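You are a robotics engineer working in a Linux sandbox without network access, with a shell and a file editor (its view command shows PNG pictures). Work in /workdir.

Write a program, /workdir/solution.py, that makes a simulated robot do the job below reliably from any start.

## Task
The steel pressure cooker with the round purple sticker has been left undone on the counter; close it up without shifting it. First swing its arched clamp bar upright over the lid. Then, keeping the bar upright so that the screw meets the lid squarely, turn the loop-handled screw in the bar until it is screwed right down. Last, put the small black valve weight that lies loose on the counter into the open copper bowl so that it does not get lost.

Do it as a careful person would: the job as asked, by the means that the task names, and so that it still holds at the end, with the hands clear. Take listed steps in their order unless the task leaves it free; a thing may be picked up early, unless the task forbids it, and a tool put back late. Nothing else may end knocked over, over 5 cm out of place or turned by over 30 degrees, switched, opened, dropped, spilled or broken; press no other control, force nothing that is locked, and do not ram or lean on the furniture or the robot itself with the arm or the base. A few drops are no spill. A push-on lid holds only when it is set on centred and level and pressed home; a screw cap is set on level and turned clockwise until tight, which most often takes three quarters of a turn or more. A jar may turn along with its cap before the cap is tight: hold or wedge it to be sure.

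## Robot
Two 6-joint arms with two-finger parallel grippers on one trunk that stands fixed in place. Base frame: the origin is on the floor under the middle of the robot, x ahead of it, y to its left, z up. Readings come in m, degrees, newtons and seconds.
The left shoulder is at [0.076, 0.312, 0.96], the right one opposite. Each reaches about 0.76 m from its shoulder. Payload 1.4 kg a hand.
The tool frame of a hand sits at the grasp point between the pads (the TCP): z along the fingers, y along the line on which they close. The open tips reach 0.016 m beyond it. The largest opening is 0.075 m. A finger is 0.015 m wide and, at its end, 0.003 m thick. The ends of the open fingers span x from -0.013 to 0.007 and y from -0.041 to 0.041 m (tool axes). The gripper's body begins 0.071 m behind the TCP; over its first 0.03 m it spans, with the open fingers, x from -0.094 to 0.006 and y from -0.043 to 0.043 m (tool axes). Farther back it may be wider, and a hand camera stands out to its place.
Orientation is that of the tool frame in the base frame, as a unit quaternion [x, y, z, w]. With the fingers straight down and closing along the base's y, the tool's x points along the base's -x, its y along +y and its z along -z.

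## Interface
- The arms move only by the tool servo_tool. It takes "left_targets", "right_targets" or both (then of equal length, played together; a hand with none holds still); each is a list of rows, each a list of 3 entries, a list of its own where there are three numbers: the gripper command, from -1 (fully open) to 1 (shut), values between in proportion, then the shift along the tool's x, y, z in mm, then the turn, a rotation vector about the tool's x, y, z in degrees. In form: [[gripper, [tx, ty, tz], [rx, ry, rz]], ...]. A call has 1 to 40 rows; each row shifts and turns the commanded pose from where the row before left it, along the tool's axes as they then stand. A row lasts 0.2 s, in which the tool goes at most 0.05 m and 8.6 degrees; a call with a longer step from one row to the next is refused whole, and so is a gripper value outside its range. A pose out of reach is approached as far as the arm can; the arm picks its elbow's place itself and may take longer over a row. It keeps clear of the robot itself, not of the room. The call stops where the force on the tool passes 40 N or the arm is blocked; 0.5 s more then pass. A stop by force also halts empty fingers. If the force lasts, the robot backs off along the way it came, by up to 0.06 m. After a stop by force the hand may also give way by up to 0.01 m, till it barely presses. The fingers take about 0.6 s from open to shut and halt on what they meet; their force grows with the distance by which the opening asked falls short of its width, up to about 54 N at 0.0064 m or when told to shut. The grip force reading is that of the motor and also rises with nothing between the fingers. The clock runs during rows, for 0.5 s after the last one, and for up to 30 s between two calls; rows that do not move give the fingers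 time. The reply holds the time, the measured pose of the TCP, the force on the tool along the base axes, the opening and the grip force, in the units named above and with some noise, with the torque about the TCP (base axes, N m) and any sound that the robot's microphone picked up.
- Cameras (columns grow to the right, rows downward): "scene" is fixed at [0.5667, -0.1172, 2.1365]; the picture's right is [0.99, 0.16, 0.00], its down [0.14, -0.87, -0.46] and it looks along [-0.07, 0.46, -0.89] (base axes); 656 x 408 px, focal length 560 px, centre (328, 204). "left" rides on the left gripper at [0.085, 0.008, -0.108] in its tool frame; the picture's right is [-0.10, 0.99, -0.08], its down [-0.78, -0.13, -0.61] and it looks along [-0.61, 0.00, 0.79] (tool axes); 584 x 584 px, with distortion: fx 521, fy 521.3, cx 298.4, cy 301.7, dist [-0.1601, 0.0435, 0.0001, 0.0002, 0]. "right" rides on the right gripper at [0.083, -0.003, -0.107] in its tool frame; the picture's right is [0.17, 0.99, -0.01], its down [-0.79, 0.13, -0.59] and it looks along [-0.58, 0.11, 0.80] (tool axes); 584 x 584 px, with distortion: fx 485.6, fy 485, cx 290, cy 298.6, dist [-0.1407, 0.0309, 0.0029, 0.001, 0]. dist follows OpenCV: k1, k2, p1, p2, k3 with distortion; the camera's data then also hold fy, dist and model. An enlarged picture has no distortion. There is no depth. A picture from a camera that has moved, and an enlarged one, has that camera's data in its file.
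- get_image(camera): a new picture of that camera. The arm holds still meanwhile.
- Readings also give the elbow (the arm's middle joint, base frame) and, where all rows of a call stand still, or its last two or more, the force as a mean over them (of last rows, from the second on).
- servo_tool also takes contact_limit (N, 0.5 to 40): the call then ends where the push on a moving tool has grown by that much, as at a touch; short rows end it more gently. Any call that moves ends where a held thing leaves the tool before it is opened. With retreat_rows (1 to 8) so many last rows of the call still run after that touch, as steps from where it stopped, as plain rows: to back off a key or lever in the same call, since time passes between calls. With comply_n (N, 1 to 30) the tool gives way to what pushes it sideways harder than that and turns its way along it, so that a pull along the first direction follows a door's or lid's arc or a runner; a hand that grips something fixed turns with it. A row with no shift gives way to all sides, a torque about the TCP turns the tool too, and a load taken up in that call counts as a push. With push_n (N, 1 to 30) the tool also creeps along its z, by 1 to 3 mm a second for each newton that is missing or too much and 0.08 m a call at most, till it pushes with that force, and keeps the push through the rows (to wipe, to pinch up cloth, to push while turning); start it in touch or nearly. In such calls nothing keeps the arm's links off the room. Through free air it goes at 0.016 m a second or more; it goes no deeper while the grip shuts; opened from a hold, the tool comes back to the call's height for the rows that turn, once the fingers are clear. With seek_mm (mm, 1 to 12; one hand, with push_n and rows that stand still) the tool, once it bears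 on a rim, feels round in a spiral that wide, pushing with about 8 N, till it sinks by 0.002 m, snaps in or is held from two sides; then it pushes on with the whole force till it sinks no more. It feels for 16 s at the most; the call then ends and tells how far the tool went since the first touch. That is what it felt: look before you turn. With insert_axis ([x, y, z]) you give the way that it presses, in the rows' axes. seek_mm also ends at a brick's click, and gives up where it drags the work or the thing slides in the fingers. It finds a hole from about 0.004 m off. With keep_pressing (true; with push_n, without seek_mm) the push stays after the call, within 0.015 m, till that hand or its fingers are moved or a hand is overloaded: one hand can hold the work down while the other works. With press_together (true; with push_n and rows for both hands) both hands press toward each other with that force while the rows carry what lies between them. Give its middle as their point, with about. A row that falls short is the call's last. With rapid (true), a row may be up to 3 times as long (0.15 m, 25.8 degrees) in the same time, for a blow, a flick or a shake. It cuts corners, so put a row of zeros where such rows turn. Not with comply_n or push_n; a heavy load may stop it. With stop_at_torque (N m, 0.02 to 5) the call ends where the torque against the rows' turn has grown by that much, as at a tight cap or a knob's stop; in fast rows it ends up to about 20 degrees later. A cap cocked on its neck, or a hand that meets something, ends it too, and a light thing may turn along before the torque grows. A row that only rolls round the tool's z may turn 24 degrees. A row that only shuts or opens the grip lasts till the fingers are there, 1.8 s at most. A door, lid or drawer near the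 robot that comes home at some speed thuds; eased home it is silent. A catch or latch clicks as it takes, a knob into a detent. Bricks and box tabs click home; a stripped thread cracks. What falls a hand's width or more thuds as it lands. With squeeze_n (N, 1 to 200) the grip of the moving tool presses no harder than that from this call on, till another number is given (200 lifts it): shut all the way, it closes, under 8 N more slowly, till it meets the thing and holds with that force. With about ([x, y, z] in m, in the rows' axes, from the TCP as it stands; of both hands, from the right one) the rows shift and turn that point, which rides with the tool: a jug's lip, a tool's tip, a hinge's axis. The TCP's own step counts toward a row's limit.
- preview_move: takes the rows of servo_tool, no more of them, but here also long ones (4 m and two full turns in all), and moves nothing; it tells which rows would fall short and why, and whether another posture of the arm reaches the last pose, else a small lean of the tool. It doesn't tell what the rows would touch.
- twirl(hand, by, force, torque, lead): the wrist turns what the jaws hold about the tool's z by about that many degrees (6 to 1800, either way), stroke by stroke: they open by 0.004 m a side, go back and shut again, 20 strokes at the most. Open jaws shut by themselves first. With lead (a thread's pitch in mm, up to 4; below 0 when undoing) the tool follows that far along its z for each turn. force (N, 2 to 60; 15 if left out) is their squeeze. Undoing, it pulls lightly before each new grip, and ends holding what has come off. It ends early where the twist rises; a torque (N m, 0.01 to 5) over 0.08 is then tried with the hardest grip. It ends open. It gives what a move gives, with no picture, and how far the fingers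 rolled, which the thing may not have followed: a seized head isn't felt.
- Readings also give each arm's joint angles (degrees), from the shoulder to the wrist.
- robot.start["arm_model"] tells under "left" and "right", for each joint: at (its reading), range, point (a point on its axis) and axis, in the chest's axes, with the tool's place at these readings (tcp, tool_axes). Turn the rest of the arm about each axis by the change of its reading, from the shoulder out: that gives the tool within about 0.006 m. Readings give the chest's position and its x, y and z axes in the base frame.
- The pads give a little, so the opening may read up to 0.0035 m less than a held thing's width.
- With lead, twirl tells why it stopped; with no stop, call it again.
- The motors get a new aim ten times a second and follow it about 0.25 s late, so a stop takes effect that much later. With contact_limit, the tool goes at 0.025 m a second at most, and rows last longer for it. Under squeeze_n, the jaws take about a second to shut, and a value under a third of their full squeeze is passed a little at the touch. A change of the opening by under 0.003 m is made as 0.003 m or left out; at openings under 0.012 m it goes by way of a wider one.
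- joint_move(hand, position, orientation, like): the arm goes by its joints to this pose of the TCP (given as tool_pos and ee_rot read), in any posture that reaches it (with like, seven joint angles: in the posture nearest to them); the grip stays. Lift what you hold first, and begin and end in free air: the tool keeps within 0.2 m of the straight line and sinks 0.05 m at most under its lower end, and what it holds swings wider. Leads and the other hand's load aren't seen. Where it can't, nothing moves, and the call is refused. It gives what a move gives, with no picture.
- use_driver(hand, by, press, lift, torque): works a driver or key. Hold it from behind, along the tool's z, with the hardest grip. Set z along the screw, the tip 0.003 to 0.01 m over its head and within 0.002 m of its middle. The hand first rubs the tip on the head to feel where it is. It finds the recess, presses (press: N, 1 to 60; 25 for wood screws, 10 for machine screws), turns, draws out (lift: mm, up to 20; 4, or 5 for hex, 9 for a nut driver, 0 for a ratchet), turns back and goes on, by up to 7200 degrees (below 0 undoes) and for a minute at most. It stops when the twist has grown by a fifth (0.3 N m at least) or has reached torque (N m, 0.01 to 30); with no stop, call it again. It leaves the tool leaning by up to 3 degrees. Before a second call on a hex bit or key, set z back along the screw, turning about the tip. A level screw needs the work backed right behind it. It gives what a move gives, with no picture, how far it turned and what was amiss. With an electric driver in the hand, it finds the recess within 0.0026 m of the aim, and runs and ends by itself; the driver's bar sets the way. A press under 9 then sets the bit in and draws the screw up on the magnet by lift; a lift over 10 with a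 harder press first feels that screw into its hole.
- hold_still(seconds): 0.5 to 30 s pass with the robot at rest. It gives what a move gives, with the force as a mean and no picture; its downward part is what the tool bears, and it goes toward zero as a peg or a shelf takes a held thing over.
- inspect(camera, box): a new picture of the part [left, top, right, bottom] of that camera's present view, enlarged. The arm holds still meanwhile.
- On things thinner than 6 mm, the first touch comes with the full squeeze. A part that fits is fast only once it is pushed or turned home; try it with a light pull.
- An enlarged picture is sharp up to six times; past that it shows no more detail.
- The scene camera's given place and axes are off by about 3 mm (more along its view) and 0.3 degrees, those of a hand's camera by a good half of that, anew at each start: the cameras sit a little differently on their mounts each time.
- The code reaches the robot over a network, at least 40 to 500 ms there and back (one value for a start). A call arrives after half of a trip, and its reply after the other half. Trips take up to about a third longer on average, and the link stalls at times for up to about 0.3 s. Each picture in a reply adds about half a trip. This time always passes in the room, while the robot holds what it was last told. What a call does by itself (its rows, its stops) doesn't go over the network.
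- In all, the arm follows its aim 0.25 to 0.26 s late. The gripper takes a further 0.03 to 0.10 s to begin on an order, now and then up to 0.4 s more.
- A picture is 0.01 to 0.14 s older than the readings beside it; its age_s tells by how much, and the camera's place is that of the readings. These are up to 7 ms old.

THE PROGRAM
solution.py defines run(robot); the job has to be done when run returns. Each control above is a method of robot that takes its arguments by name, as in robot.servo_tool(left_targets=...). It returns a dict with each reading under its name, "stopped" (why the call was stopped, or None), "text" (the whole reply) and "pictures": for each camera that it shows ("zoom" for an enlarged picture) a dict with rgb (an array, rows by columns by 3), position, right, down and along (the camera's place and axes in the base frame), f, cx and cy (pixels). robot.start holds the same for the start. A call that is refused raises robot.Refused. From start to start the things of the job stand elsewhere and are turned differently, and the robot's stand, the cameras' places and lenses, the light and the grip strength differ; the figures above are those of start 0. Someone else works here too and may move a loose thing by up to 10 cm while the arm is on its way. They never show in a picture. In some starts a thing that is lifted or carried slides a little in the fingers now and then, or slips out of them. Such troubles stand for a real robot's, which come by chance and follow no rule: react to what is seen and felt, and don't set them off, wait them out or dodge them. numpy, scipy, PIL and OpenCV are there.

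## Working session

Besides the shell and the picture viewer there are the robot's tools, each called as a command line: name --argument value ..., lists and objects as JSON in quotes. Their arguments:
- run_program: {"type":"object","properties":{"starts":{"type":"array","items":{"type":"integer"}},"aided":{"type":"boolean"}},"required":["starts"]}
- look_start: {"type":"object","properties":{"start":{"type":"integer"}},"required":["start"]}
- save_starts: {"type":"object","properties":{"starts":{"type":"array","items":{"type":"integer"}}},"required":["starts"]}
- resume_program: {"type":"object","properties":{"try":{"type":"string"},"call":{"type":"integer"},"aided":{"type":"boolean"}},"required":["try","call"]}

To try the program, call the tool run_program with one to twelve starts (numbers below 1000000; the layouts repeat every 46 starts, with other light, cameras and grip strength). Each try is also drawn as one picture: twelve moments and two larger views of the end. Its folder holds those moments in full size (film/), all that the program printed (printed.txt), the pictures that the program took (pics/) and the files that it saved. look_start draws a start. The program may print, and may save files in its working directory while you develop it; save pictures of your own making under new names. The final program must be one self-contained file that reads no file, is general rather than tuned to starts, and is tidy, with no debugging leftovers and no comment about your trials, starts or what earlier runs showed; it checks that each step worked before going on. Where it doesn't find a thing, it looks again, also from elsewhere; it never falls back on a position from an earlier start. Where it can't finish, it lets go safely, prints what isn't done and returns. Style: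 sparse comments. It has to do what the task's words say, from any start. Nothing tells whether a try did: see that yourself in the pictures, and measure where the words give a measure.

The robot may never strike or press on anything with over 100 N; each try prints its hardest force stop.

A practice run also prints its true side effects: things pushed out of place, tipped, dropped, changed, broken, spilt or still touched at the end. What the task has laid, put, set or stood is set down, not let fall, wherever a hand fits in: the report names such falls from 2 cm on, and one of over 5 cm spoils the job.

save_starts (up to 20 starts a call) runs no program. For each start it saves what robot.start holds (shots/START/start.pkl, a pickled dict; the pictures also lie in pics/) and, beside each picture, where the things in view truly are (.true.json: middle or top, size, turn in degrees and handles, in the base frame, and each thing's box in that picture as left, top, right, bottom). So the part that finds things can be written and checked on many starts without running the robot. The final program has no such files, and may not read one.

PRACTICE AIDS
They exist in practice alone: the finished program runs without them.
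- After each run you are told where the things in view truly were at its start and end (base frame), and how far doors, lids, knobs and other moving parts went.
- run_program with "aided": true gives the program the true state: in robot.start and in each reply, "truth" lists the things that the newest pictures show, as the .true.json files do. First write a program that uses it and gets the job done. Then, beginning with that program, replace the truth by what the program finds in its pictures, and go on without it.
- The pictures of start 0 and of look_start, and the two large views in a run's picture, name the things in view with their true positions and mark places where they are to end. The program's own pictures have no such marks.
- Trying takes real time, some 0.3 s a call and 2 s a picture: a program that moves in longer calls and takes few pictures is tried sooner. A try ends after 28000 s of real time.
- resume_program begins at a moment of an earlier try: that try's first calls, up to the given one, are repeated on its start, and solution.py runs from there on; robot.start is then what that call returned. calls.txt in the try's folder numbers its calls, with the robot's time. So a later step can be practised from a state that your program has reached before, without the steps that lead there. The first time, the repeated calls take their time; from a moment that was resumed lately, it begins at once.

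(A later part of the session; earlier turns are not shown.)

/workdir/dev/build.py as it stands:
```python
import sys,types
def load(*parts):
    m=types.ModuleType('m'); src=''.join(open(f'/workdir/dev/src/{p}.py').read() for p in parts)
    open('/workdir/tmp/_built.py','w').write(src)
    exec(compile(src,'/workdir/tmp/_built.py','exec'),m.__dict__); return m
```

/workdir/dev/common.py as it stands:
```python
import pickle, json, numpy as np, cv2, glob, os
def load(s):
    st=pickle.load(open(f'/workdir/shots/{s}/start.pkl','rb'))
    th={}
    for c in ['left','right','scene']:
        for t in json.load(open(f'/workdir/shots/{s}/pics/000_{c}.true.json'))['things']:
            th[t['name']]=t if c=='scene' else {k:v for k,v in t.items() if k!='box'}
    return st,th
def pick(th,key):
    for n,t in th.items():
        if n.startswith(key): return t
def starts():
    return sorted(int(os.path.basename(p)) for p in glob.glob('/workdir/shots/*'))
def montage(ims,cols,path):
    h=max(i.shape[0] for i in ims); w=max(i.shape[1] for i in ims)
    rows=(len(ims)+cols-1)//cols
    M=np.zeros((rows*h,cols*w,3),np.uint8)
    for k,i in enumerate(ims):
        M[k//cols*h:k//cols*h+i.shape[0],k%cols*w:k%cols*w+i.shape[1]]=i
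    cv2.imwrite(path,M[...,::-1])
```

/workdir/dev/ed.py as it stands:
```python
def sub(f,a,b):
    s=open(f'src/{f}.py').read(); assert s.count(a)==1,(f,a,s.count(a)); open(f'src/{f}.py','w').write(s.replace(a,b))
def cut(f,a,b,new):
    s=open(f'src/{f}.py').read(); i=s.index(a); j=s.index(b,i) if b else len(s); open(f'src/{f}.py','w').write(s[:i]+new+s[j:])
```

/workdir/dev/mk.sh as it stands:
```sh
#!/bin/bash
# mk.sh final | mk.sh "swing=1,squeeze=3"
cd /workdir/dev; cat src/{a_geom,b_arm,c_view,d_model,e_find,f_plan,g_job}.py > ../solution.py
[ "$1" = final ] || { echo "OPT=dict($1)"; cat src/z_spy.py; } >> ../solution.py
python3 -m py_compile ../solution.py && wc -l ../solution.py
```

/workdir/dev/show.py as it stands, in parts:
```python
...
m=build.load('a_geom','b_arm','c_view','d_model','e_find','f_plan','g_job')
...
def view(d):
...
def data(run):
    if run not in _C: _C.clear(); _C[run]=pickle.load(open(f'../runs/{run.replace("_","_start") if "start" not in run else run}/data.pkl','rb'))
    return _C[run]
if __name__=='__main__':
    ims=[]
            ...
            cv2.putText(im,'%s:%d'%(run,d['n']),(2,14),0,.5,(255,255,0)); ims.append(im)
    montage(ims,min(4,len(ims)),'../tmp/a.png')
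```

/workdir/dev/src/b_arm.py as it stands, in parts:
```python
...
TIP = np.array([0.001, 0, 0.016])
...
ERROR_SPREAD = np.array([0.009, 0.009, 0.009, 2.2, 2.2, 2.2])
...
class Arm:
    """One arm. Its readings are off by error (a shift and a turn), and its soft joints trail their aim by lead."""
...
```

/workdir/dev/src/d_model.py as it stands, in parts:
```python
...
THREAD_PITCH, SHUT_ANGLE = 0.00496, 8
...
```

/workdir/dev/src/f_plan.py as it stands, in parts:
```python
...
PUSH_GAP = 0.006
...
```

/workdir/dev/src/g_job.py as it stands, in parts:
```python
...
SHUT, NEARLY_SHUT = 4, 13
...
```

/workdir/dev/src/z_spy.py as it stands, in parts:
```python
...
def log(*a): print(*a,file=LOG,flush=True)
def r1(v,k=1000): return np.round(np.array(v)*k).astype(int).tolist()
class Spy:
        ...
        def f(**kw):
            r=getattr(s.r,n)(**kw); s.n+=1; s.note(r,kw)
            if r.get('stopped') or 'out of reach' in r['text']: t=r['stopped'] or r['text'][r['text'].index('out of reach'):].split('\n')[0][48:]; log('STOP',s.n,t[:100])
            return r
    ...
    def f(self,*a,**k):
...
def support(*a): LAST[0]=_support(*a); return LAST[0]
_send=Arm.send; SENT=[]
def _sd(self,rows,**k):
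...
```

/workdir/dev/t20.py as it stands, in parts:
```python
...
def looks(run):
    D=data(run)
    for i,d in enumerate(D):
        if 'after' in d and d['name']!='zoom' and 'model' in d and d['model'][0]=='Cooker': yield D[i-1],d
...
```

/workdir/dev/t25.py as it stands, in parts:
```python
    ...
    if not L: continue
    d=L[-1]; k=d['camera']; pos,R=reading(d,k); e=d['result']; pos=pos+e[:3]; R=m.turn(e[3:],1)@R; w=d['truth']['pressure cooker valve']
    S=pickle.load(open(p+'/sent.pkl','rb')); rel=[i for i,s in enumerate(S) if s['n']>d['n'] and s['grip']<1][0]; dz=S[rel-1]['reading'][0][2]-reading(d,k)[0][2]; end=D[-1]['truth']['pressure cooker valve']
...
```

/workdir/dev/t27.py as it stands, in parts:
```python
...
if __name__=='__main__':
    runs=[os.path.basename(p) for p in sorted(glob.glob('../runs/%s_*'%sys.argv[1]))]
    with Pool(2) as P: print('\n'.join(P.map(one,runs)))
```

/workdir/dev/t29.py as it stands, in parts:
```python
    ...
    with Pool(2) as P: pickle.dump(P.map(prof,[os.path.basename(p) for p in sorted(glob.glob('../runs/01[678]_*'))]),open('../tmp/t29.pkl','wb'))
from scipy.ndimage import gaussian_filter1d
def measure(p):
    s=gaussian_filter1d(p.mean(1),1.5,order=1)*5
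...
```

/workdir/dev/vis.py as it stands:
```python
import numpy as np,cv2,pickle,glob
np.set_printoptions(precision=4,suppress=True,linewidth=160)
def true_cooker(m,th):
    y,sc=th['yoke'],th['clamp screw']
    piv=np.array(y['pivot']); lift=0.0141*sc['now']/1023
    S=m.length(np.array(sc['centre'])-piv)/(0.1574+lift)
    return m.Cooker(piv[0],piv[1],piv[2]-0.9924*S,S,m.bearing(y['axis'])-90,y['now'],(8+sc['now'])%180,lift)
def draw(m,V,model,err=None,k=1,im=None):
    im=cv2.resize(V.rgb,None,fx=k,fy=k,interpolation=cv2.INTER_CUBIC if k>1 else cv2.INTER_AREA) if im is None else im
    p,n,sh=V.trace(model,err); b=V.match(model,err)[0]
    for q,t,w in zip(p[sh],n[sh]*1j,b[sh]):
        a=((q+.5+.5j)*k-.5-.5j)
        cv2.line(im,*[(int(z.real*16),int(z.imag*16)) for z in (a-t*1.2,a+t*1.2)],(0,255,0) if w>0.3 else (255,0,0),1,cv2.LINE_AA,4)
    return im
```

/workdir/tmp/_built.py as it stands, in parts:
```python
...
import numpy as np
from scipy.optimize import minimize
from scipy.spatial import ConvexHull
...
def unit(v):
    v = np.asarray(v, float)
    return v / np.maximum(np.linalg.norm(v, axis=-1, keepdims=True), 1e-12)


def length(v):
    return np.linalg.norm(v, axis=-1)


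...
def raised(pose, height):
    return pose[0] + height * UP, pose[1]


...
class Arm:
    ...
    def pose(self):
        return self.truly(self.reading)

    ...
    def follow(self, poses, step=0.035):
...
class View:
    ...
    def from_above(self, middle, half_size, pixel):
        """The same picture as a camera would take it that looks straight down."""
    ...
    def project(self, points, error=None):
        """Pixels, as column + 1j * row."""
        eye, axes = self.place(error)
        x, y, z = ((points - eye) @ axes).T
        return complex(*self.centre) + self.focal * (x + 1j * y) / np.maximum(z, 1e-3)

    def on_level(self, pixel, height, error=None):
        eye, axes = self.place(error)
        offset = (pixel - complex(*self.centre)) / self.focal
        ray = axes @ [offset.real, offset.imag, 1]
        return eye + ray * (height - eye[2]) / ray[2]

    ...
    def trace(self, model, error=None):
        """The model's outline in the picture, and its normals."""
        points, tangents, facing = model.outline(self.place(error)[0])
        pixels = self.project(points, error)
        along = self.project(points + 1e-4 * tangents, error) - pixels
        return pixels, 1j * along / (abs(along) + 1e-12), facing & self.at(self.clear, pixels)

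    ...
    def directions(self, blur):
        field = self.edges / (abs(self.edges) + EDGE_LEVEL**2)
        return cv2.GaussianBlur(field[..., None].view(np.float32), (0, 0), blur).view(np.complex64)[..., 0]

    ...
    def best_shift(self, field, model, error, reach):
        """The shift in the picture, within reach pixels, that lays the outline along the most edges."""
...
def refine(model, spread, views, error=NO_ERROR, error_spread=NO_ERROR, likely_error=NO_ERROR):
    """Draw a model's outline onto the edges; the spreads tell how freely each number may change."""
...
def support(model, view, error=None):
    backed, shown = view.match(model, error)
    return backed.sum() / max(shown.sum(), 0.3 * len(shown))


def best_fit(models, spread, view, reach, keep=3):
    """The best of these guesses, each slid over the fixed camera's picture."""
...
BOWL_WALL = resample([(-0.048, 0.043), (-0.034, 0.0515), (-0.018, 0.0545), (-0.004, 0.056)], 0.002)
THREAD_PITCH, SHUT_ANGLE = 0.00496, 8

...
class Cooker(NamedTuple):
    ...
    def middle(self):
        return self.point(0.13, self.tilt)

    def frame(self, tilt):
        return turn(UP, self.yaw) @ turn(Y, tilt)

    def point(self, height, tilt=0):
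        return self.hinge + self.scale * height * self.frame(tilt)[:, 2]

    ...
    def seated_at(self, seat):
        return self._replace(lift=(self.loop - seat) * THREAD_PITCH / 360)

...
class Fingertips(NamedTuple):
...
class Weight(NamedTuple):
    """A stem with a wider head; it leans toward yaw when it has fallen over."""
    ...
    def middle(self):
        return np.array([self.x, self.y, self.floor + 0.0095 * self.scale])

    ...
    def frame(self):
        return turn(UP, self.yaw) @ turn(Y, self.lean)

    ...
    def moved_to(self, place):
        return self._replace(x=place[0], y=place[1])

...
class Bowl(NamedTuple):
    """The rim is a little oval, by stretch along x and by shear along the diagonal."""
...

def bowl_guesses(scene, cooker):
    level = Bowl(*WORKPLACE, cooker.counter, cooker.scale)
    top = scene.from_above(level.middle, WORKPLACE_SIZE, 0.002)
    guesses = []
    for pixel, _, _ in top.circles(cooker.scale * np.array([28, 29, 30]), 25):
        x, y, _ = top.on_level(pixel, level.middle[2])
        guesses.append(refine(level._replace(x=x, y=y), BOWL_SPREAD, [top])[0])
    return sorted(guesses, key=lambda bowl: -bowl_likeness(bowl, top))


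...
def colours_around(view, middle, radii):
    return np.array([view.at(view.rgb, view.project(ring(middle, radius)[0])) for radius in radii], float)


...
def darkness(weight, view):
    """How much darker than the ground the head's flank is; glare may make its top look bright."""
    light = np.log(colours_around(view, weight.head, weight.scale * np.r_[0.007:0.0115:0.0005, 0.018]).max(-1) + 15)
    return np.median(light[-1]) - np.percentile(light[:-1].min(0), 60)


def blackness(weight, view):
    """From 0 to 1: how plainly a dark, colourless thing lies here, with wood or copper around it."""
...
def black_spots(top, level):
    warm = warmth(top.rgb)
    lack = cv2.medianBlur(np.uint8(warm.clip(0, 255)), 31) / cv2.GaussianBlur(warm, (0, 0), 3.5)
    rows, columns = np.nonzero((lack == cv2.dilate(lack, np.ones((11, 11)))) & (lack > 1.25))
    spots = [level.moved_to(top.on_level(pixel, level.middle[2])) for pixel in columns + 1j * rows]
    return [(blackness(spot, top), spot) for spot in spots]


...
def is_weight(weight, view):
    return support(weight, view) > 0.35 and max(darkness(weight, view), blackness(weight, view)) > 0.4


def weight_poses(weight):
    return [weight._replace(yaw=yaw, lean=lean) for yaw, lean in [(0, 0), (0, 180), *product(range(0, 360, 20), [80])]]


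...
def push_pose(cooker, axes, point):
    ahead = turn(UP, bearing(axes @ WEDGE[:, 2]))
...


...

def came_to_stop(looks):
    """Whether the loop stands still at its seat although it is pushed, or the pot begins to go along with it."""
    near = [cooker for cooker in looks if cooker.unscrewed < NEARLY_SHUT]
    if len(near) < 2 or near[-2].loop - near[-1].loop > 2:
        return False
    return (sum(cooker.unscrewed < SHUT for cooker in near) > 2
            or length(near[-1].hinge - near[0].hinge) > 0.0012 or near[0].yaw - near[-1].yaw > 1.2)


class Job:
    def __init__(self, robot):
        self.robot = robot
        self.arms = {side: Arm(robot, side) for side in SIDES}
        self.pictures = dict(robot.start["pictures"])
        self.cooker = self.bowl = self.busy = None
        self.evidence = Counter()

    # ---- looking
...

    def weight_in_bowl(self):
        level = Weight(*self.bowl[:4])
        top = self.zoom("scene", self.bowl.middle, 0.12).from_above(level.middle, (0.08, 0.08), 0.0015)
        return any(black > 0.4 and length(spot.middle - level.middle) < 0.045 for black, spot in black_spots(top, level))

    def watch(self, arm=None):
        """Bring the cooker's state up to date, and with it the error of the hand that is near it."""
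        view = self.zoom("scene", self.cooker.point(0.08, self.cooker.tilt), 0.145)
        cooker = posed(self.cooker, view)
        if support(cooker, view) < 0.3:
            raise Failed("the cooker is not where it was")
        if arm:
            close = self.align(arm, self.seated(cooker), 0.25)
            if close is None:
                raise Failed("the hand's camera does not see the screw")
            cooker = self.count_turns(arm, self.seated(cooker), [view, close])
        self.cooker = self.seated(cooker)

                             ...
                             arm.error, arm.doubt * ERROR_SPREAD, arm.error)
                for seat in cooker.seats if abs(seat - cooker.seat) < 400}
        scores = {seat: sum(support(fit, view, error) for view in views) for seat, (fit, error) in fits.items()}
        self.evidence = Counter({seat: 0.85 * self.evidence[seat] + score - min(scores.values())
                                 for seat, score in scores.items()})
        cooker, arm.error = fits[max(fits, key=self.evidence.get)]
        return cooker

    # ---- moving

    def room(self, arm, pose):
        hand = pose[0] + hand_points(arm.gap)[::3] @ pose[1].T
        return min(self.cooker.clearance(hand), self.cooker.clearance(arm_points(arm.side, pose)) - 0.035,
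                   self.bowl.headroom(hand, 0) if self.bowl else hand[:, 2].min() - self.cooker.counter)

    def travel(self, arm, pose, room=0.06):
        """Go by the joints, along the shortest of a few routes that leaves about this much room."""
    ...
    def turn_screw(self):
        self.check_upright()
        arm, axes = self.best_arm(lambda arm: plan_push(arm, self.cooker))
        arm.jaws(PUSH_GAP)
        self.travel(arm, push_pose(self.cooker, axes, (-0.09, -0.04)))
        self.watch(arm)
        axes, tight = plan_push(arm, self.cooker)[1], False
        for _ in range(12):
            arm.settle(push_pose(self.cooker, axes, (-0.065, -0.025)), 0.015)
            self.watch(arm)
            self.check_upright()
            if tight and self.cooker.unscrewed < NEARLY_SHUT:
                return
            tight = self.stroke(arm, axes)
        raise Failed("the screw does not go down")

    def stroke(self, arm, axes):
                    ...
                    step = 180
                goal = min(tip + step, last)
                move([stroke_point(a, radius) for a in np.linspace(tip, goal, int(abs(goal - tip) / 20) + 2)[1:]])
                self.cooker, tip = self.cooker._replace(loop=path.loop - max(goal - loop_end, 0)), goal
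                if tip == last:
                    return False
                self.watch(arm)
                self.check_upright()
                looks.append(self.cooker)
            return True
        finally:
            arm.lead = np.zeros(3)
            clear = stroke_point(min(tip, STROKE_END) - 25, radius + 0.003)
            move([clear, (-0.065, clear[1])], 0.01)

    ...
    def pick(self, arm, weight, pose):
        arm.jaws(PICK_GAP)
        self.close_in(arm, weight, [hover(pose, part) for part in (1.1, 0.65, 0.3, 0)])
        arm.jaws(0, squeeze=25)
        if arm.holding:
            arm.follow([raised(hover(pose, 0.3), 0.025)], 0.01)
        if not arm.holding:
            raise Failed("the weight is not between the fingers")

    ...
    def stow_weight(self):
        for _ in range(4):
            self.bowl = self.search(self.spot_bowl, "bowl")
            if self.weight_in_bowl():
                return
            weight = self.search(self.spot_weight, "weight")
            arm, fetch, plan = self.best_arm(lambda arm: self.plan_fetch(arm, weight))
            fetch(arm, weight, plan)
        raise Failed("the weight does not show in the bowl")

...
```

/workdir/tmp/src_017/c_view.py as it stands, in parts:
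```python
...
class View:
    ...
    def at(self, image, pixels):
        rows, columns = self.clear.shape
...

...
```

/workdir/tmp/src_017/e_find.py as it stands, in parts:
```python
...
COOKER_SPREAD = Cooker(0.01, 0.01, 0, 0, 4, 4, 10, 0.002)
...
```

```bash
cd /workdir/dev; python3 - <<'E'
from ed import *
sub('d_model','THREAD_PITCH, SHUT_ANGLE = 0.00496, 8','CROWN_HEIGHT, BARE_SPINDLE, THREAD_PITCH, SHUT_ANGLE = 0.124, 0.0156, 0.00496, 8')
sub('e_find','def bowl_guesses','''def spindle_lift(cooker, view, error):
    """The screw's lift, from the length of dark spindle between the bar and the loop, and how clearly that shows."""
    heights, axis = np.arange(0.11, 0.175, 0.0004), cooker.frame(cooker.tilt)[:, 2]
    aside = unit(np.cross(axis, cooker.middle - view.eye))
    strip = [view.at(view.rgb, view.project(cooker.point(heights[:, None], cooker.tilt) + offset * aside, error))
             for offset in np.linspace(-0.0025, 0.0025, 11)]
    steps = 5 * gaussian_filter1d(np.log(np.mean(strip, -1) + 15).mean(0), 1.5, order=1)
    options = [(np.sqrt(max(-steps[low], 0) * max(steps[high], 0)) - abs(steps[low + 6:high - 5]).max(),
                heights[high] - heights[low] - BARE_SPINDLE)
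               for low in np.flatnonzero(abs(heights - CROWN_HEIGHT) < 0.006) for high in range(low + 34, low + 90)]
    clarity, lift = max(options)
    return lift, np.clip(clarity, 0, 0.5)


def fingertip_shift(fingers, view):
    """The shift to where the fixed camera shows the fingertips, if they are plainly not where they should be."""
    field, tip = view.directions(1.5), fingers.pose[0] + fingers.pose[1] @ TIP
    (near, _), (far, shift) = (view.best_shift(field, fingers, None, reach) for reach in (4, 28))
    if far < max(1.7 * near, 0.45 * view.trace(fingers)[2].sum(), 27):
        return np.zeros(3)
    return view.on_level(view.project(tip) + shift, tip[2]) - tip


def bowl_guesses''')
sub('a_geom','from scipy.optimize','from scipy.ndimage import gaussian_filter1d\nfrom scipy.optimize')
cut('g_job','''            cooker = self.count_turns''','    # ---- moving','''            self.count_turns(cooker, *spindle_lift(cooker, close, arm.error))
            cooker, error = refine(self.seated(cooker), COOKER_SPREAD._replace(lift=0), [view, close],
                                   arm.error, arm.doubt * ERROR_SPREAD, arm.error)
            arm.error = error
            arm.error = error + np.r_[fingertip_shift(Fingertips(arm.pose, arm.gap), view), 0, 0, 0] * (arm.gap < 0.01)
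        self.cooker = self.seated(cooker)

    def seated(self, cooker):
        return cooker.seated_at(max(cooker.seats, key=lambda seat: self.evidence[seat]))

    def count_turns(self, cooker, lift, clarity):
        """The screw's lift tells the half turns that are left; each look adds to the evidence for them."""
        for seat in cooker.seats:
            fit = np.exp(-((cooker.seated_at(seat).lift - lift) / 0.0015)**2)
            self.evidence[seat] += clarity * (fit - self.evidence[seat]) * 0.7

''')
sub('g_job','''            cooker, error = refine(self.seated(cooker), COOKER_SPREAD._replace(lift=0), [view, close],
                                   arm.error, arm.doubt * ERROR_SPREAD, arm.error)
            arm.error = error
            arm.error = error + np.r_[fingertip_shift(Fingertips(arm.pose, arm.gap), view), 0, 0, 0] * (arm.gap < 0.01)
''','''            cooker, arm.error = refine(self.seated(cooker), COOKER_SPREAD._replace(lift=0), [view, close],
                                       arm.error, arm.doubt * ERROR_SPREAD, arm.error)
            if arm.gap < 2 * PUSH_GAP:
                arm.error[:3] += fingertip_shift(Fingertips(arm.pose, arm.gap), view)
''')
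sub('g_job','if support(cooker, view) < 0.3:','if support(cooker, view) < 0.2:')
cut('g_job','def came_to_stop','class Job','''def came_to_stop(looks):
    """Whether the loop stays at its seat under a further push, or the pot begins to go along with it."""
    near = [cooker for cooker in looks if cooker.unscrewed < NEARLY_SHUT]
    if len(near) < 2 or near[-1] is not looks[-1]:
        return False
    if near[-1].unscrewed < SHUT and any(cooker.unscrewed < SHUT for cooker in near[:-1]):
        return True
    return near[-2].loop - near[-1].loop < 2 and (length(near[-1].hinge - near[0].hinge) > 0.002
                                                  or near[0].yaw - near[-1].yaw > 2)


''')
sub('g_job','''                looks.append(self.cooker)
''','''                looks.append(self.cooker)
                if tip - loop_end > path.loop - self.cooker.loop + 45:
                    return False
''')
E
cat > t30.py <<'E'
# candidates and bowl views
from show import *
from multiprocessing import Pool
import os
def one(run):
    D=data(run); C=[]; B=[]
    for d in D:
        w=d['truth'].get('pressure cooker valve')
        if 'guess' in d:
            V=view(d); f=m.best_fit(m.weight_poses(m.Weight(*d['guess'])),m.WEIGHT_SPREAD,V,14,20)
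            q=V.project(f.middle); crop=cv2.getRectSubPix(V.rgb,(90,90),(q.real,q.imag))
            C.append((run,m.length((f.middle-w['centre'])[:2])<0.018,m.support(f,V),m.darkness(f,V),m.blackness(f,V),crop))
        if 'weight_in_bowl' in d['tag']: B.append((run,d,m.length(np.subtract(w['centre'][:2],d['bowl'][:2]))<0.055))
    return C,B[:1]+B[-1:]
if __name__=='__main__':
    with Pool(2) as P: R=P.map(one,[os.path.basename(p) for p in sorted(glob.glob('../runs/%s_*'%sys.argv[1]))])
    C=sum((r[0] for r in R),[]); B=sum((r[1] for r in R),[]); pickle.dump(B,open('../tmp/bowls.pkl','wb'))
    T=np.array([c[2:5] for c in C if c[1]]); print(len(T),np.sort(T,0)[:4].round(2).T.tolist())
    F=sorted([c for c in C if not c[1]],key=lambda c:-c[2])[:16]; print(len(C),[np.round(c[2:5],2).tolist() for c in F])
    ims=[c[5] for c in F]
    for run,d,inside in B:
        if inside:
            V=view(d); q=V.project(np.array(d['truth']['pressure cooker valve']['centre'])); im=cv2.getRectSubPix(V.rgb,(90,90),(q.real,q.imag)); cv2.putText(im,run[1:4]+run[9:],(2,10),0,.35,(255,255,0)); ims.append(im)
    montage(ims,16,'../tmp/a.png')
E
export OMP_NUM_THREADS=1 OPENBLAS_NUM_THREADS=1; python3 t30.py '01[678]'
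```

```text
26 [[0.77, 0.78, 0.79, 0.8], [0.74, 0.75, 0.78, 0.81], [0.0, 0.0, 0.17, 0.38]]
162 [[0.6, -0.02, 0.0], [0.59, 0.38, 0.0], [0.56, 0.13, 0.0], [0.56, 0.36, 0.0], [0.51, 0.04, 0.0], [0.51, 0.05, 0.03], [0.51, 0.17, 0.0], [0.5, 0.08, 0.0], [0.5, 0.01, 0.0], [0.48, 0.14, 0.0], [0.48, 0.28, 0.09], [0.48, -0.01, 0.0], [0.47, 0.09, 0.0], [0.47, 0.16, 0.0], [0.47, 0.03, 0.0], [0.47, 0.39, 0.0]]
```

View /workdir/tmp/a.png

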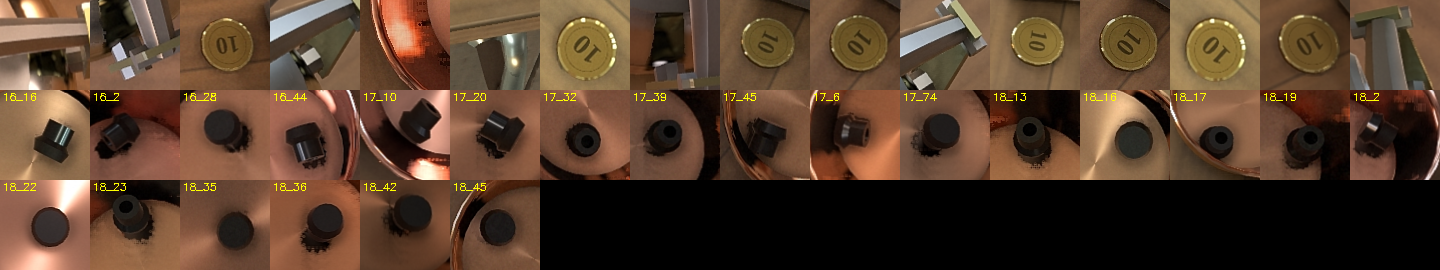

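```bash
cd /workdir/dev; cat > t31.py <<'E'
from show import *
from multiprocessing import Pool
def one(x):
    run,d,inside=x; V=view(d); b=m.Bowl(*d['bowl']); level=m.Weight(*b[:4]); top=V.from_above(level.middle,(0.08,0.08),0.0015)
    S=[s for s in m.black_spots(top,level) if m.length(s[1].middle-level.middle)<0.045]; bl=max([s[0] for s in S]+[0])
    def red(c): return np.log(c[...,0]+8.)-np.log(c[...,1:].mean(-1)+8.)
    floor=np.median(red(m.colours_around(V,level.middle,(0.01,0.02,0.03))))
    def grey(w): return 1-np.percentile(red(m.colours_around(V,w.middle,w.scale*np.linspace(0.002,0.008,7))),75)/floor
    G=[level.moved_to(level.middle[:2]+p) for p in m.product(np.arange(-0.044,0.045,0.004),repeat=2) if m.length(p)<0.045*b.scale]
    g=max(G,key=grey); f=m.best_fit(m.weight_poses(g),m.WEIGHT_SPREAD,V,14,8)
    return run[1:4]+run[9:],inside,bl,grey(g),grey(f),m.support(f,V),m.length((f.middle-d['truth']['pressure cooker valve']['centre'])[:2])
B=pickle.load(open('../tmp/bowls.pkl','rb'))
with Pool(2) as P: R=P.map(one,B)
for ins in (True,False):
    L=sorted([r for r in R if r[1]==ins],key=lambda r:r[3]*(1 if ins else -1))
    print(ins,len(L)); print(' | '.join('%s %.2f %.2f %.2f %.2f'%(r[0],*r[2:6])+(' OFF' if ins and r[6]>.015 else '') for r in L[:22 if ins else 12]))
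E
export OMP_NUM_THREADS=1 OPENBLAS_NUM_THREADS=1; python3 t31.py
```

```text
True 22
18_2 0.42 0.17 -0.10 0.37 OFF | 17_45 0.73 0.21 0.23 0.57 | 17_6 0.52 0.25 0.18 0.44 | 16_2 0.64 0.35 -0.17 0.50 OFF | 16_16 0.79 0.36 0.36 0.74 | 16_44 0.76 0.36 0.33 0.53 | 17_20 0.76 0.44 0.38 0.59 | 18_13 0.56 0.55 0.25 0.74 | 18_19 0.30 0.59 0.06 0.79 | 17_32 0.79 0.60 0.60 0.78 | 17_39 0.76 0.61 0.46 0.81 | 18_23 0.60 0.65 0.37 0.73 | 18_17 0.86 0.69 0.69 0.77 | 18_35 0.79 0.70 0.70 0.77 | 17_74 0.82 0.72 0.67 0.85 | 18_45 0.82 0.72 0.71 0.86 | 16_28 0.84 0.73 0.71 0.79 | 18_36 0.86 0.74 0.67 0.82 | 18_42 0.84 0.80 0.78 0.83 | 17_10 0.63 0.82 0.19 0.34 OFF | 18_16 0.85 0.85 0.86 0.81 | 18_22 0.81 1.00 1.00 0.29 OFF
False 32
18_22 0.00 1.00 0.28 0.31 | 17_10 0.00 0.75 0.27 0.34 | 18_16 0.00 0.13 -1.05 0.34 | 16_16 0.00 0.13 -1.05 0.32 | 17_74 0.12 0.12 0.11 0.25 | 17_45 0.00 0.10 -0.92 0.24 | 17_5 0.11 0.10 -0.71 0.34 | 18_45 0.00 0.10 -0.91 0.26 | 17_42 0.00 0.09 0.09 0.21 | 17_42 0.00 0.09 0.09 0.22 | 17_5 0.00 0.09 -0.70 0.34 | 17_20 0.00 0.08 0.04 0.27
```

```bash
cd /workdir/dev; python3 - <<'E'
from ed import *
sub('e_find','''    return support(weight, view) > 0.35 and max(darkness(weight, view), blackness(weight, view)) > 0.4''','''    return support(weight, view) * min(max(darkness(weight, view), blackness(weight, view)), 0.7) > 0.36''')
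sub('g_job','black > 0.4 and','black > 0.18 and')
sub('g_job','''        self.evidence = Counter()
''','''        self.evidence, self.lifted = Counter(), False
''')
sub('g_job','''        if arm.holding:
            arm.follow([raised(hover''','''        if arm.holding:
            self.lifted = True
            arm.follow([raised(hover''')
sub('g_job','if self.weight_in_bowl():','if self.lifted and self.weight_in_bowl():')
sub('g_job','self.travel(arm, push_pose(self.cooker, axes, (-0.09, -0.04)))','self.travel(arm, raised(push_pose(self.cooker, axes, (-0.09, -0.04)), -0.025))')
sub('z_spy',"_send=Arm.send","""_fs=fingertip_shift
def fingertip_shift(*a):
    s=_fs(*a)
    if s.any(): log('STOP',0,'   TIP',r1(s))
    return s
_send=Arm.send""")
sub('g_job','arm.error[:3] += fingertip_shift(Fingertips(arm.pose, arm.gap), view)','arm.error = arm.error + np.r_[fingertip_shift(Fingertips(arm.pose, arm.gap), view), 0, 0, 0]')
E
./mk.sh "collect=1,attempts=3"
```

```text
1505 ../solution.py
```

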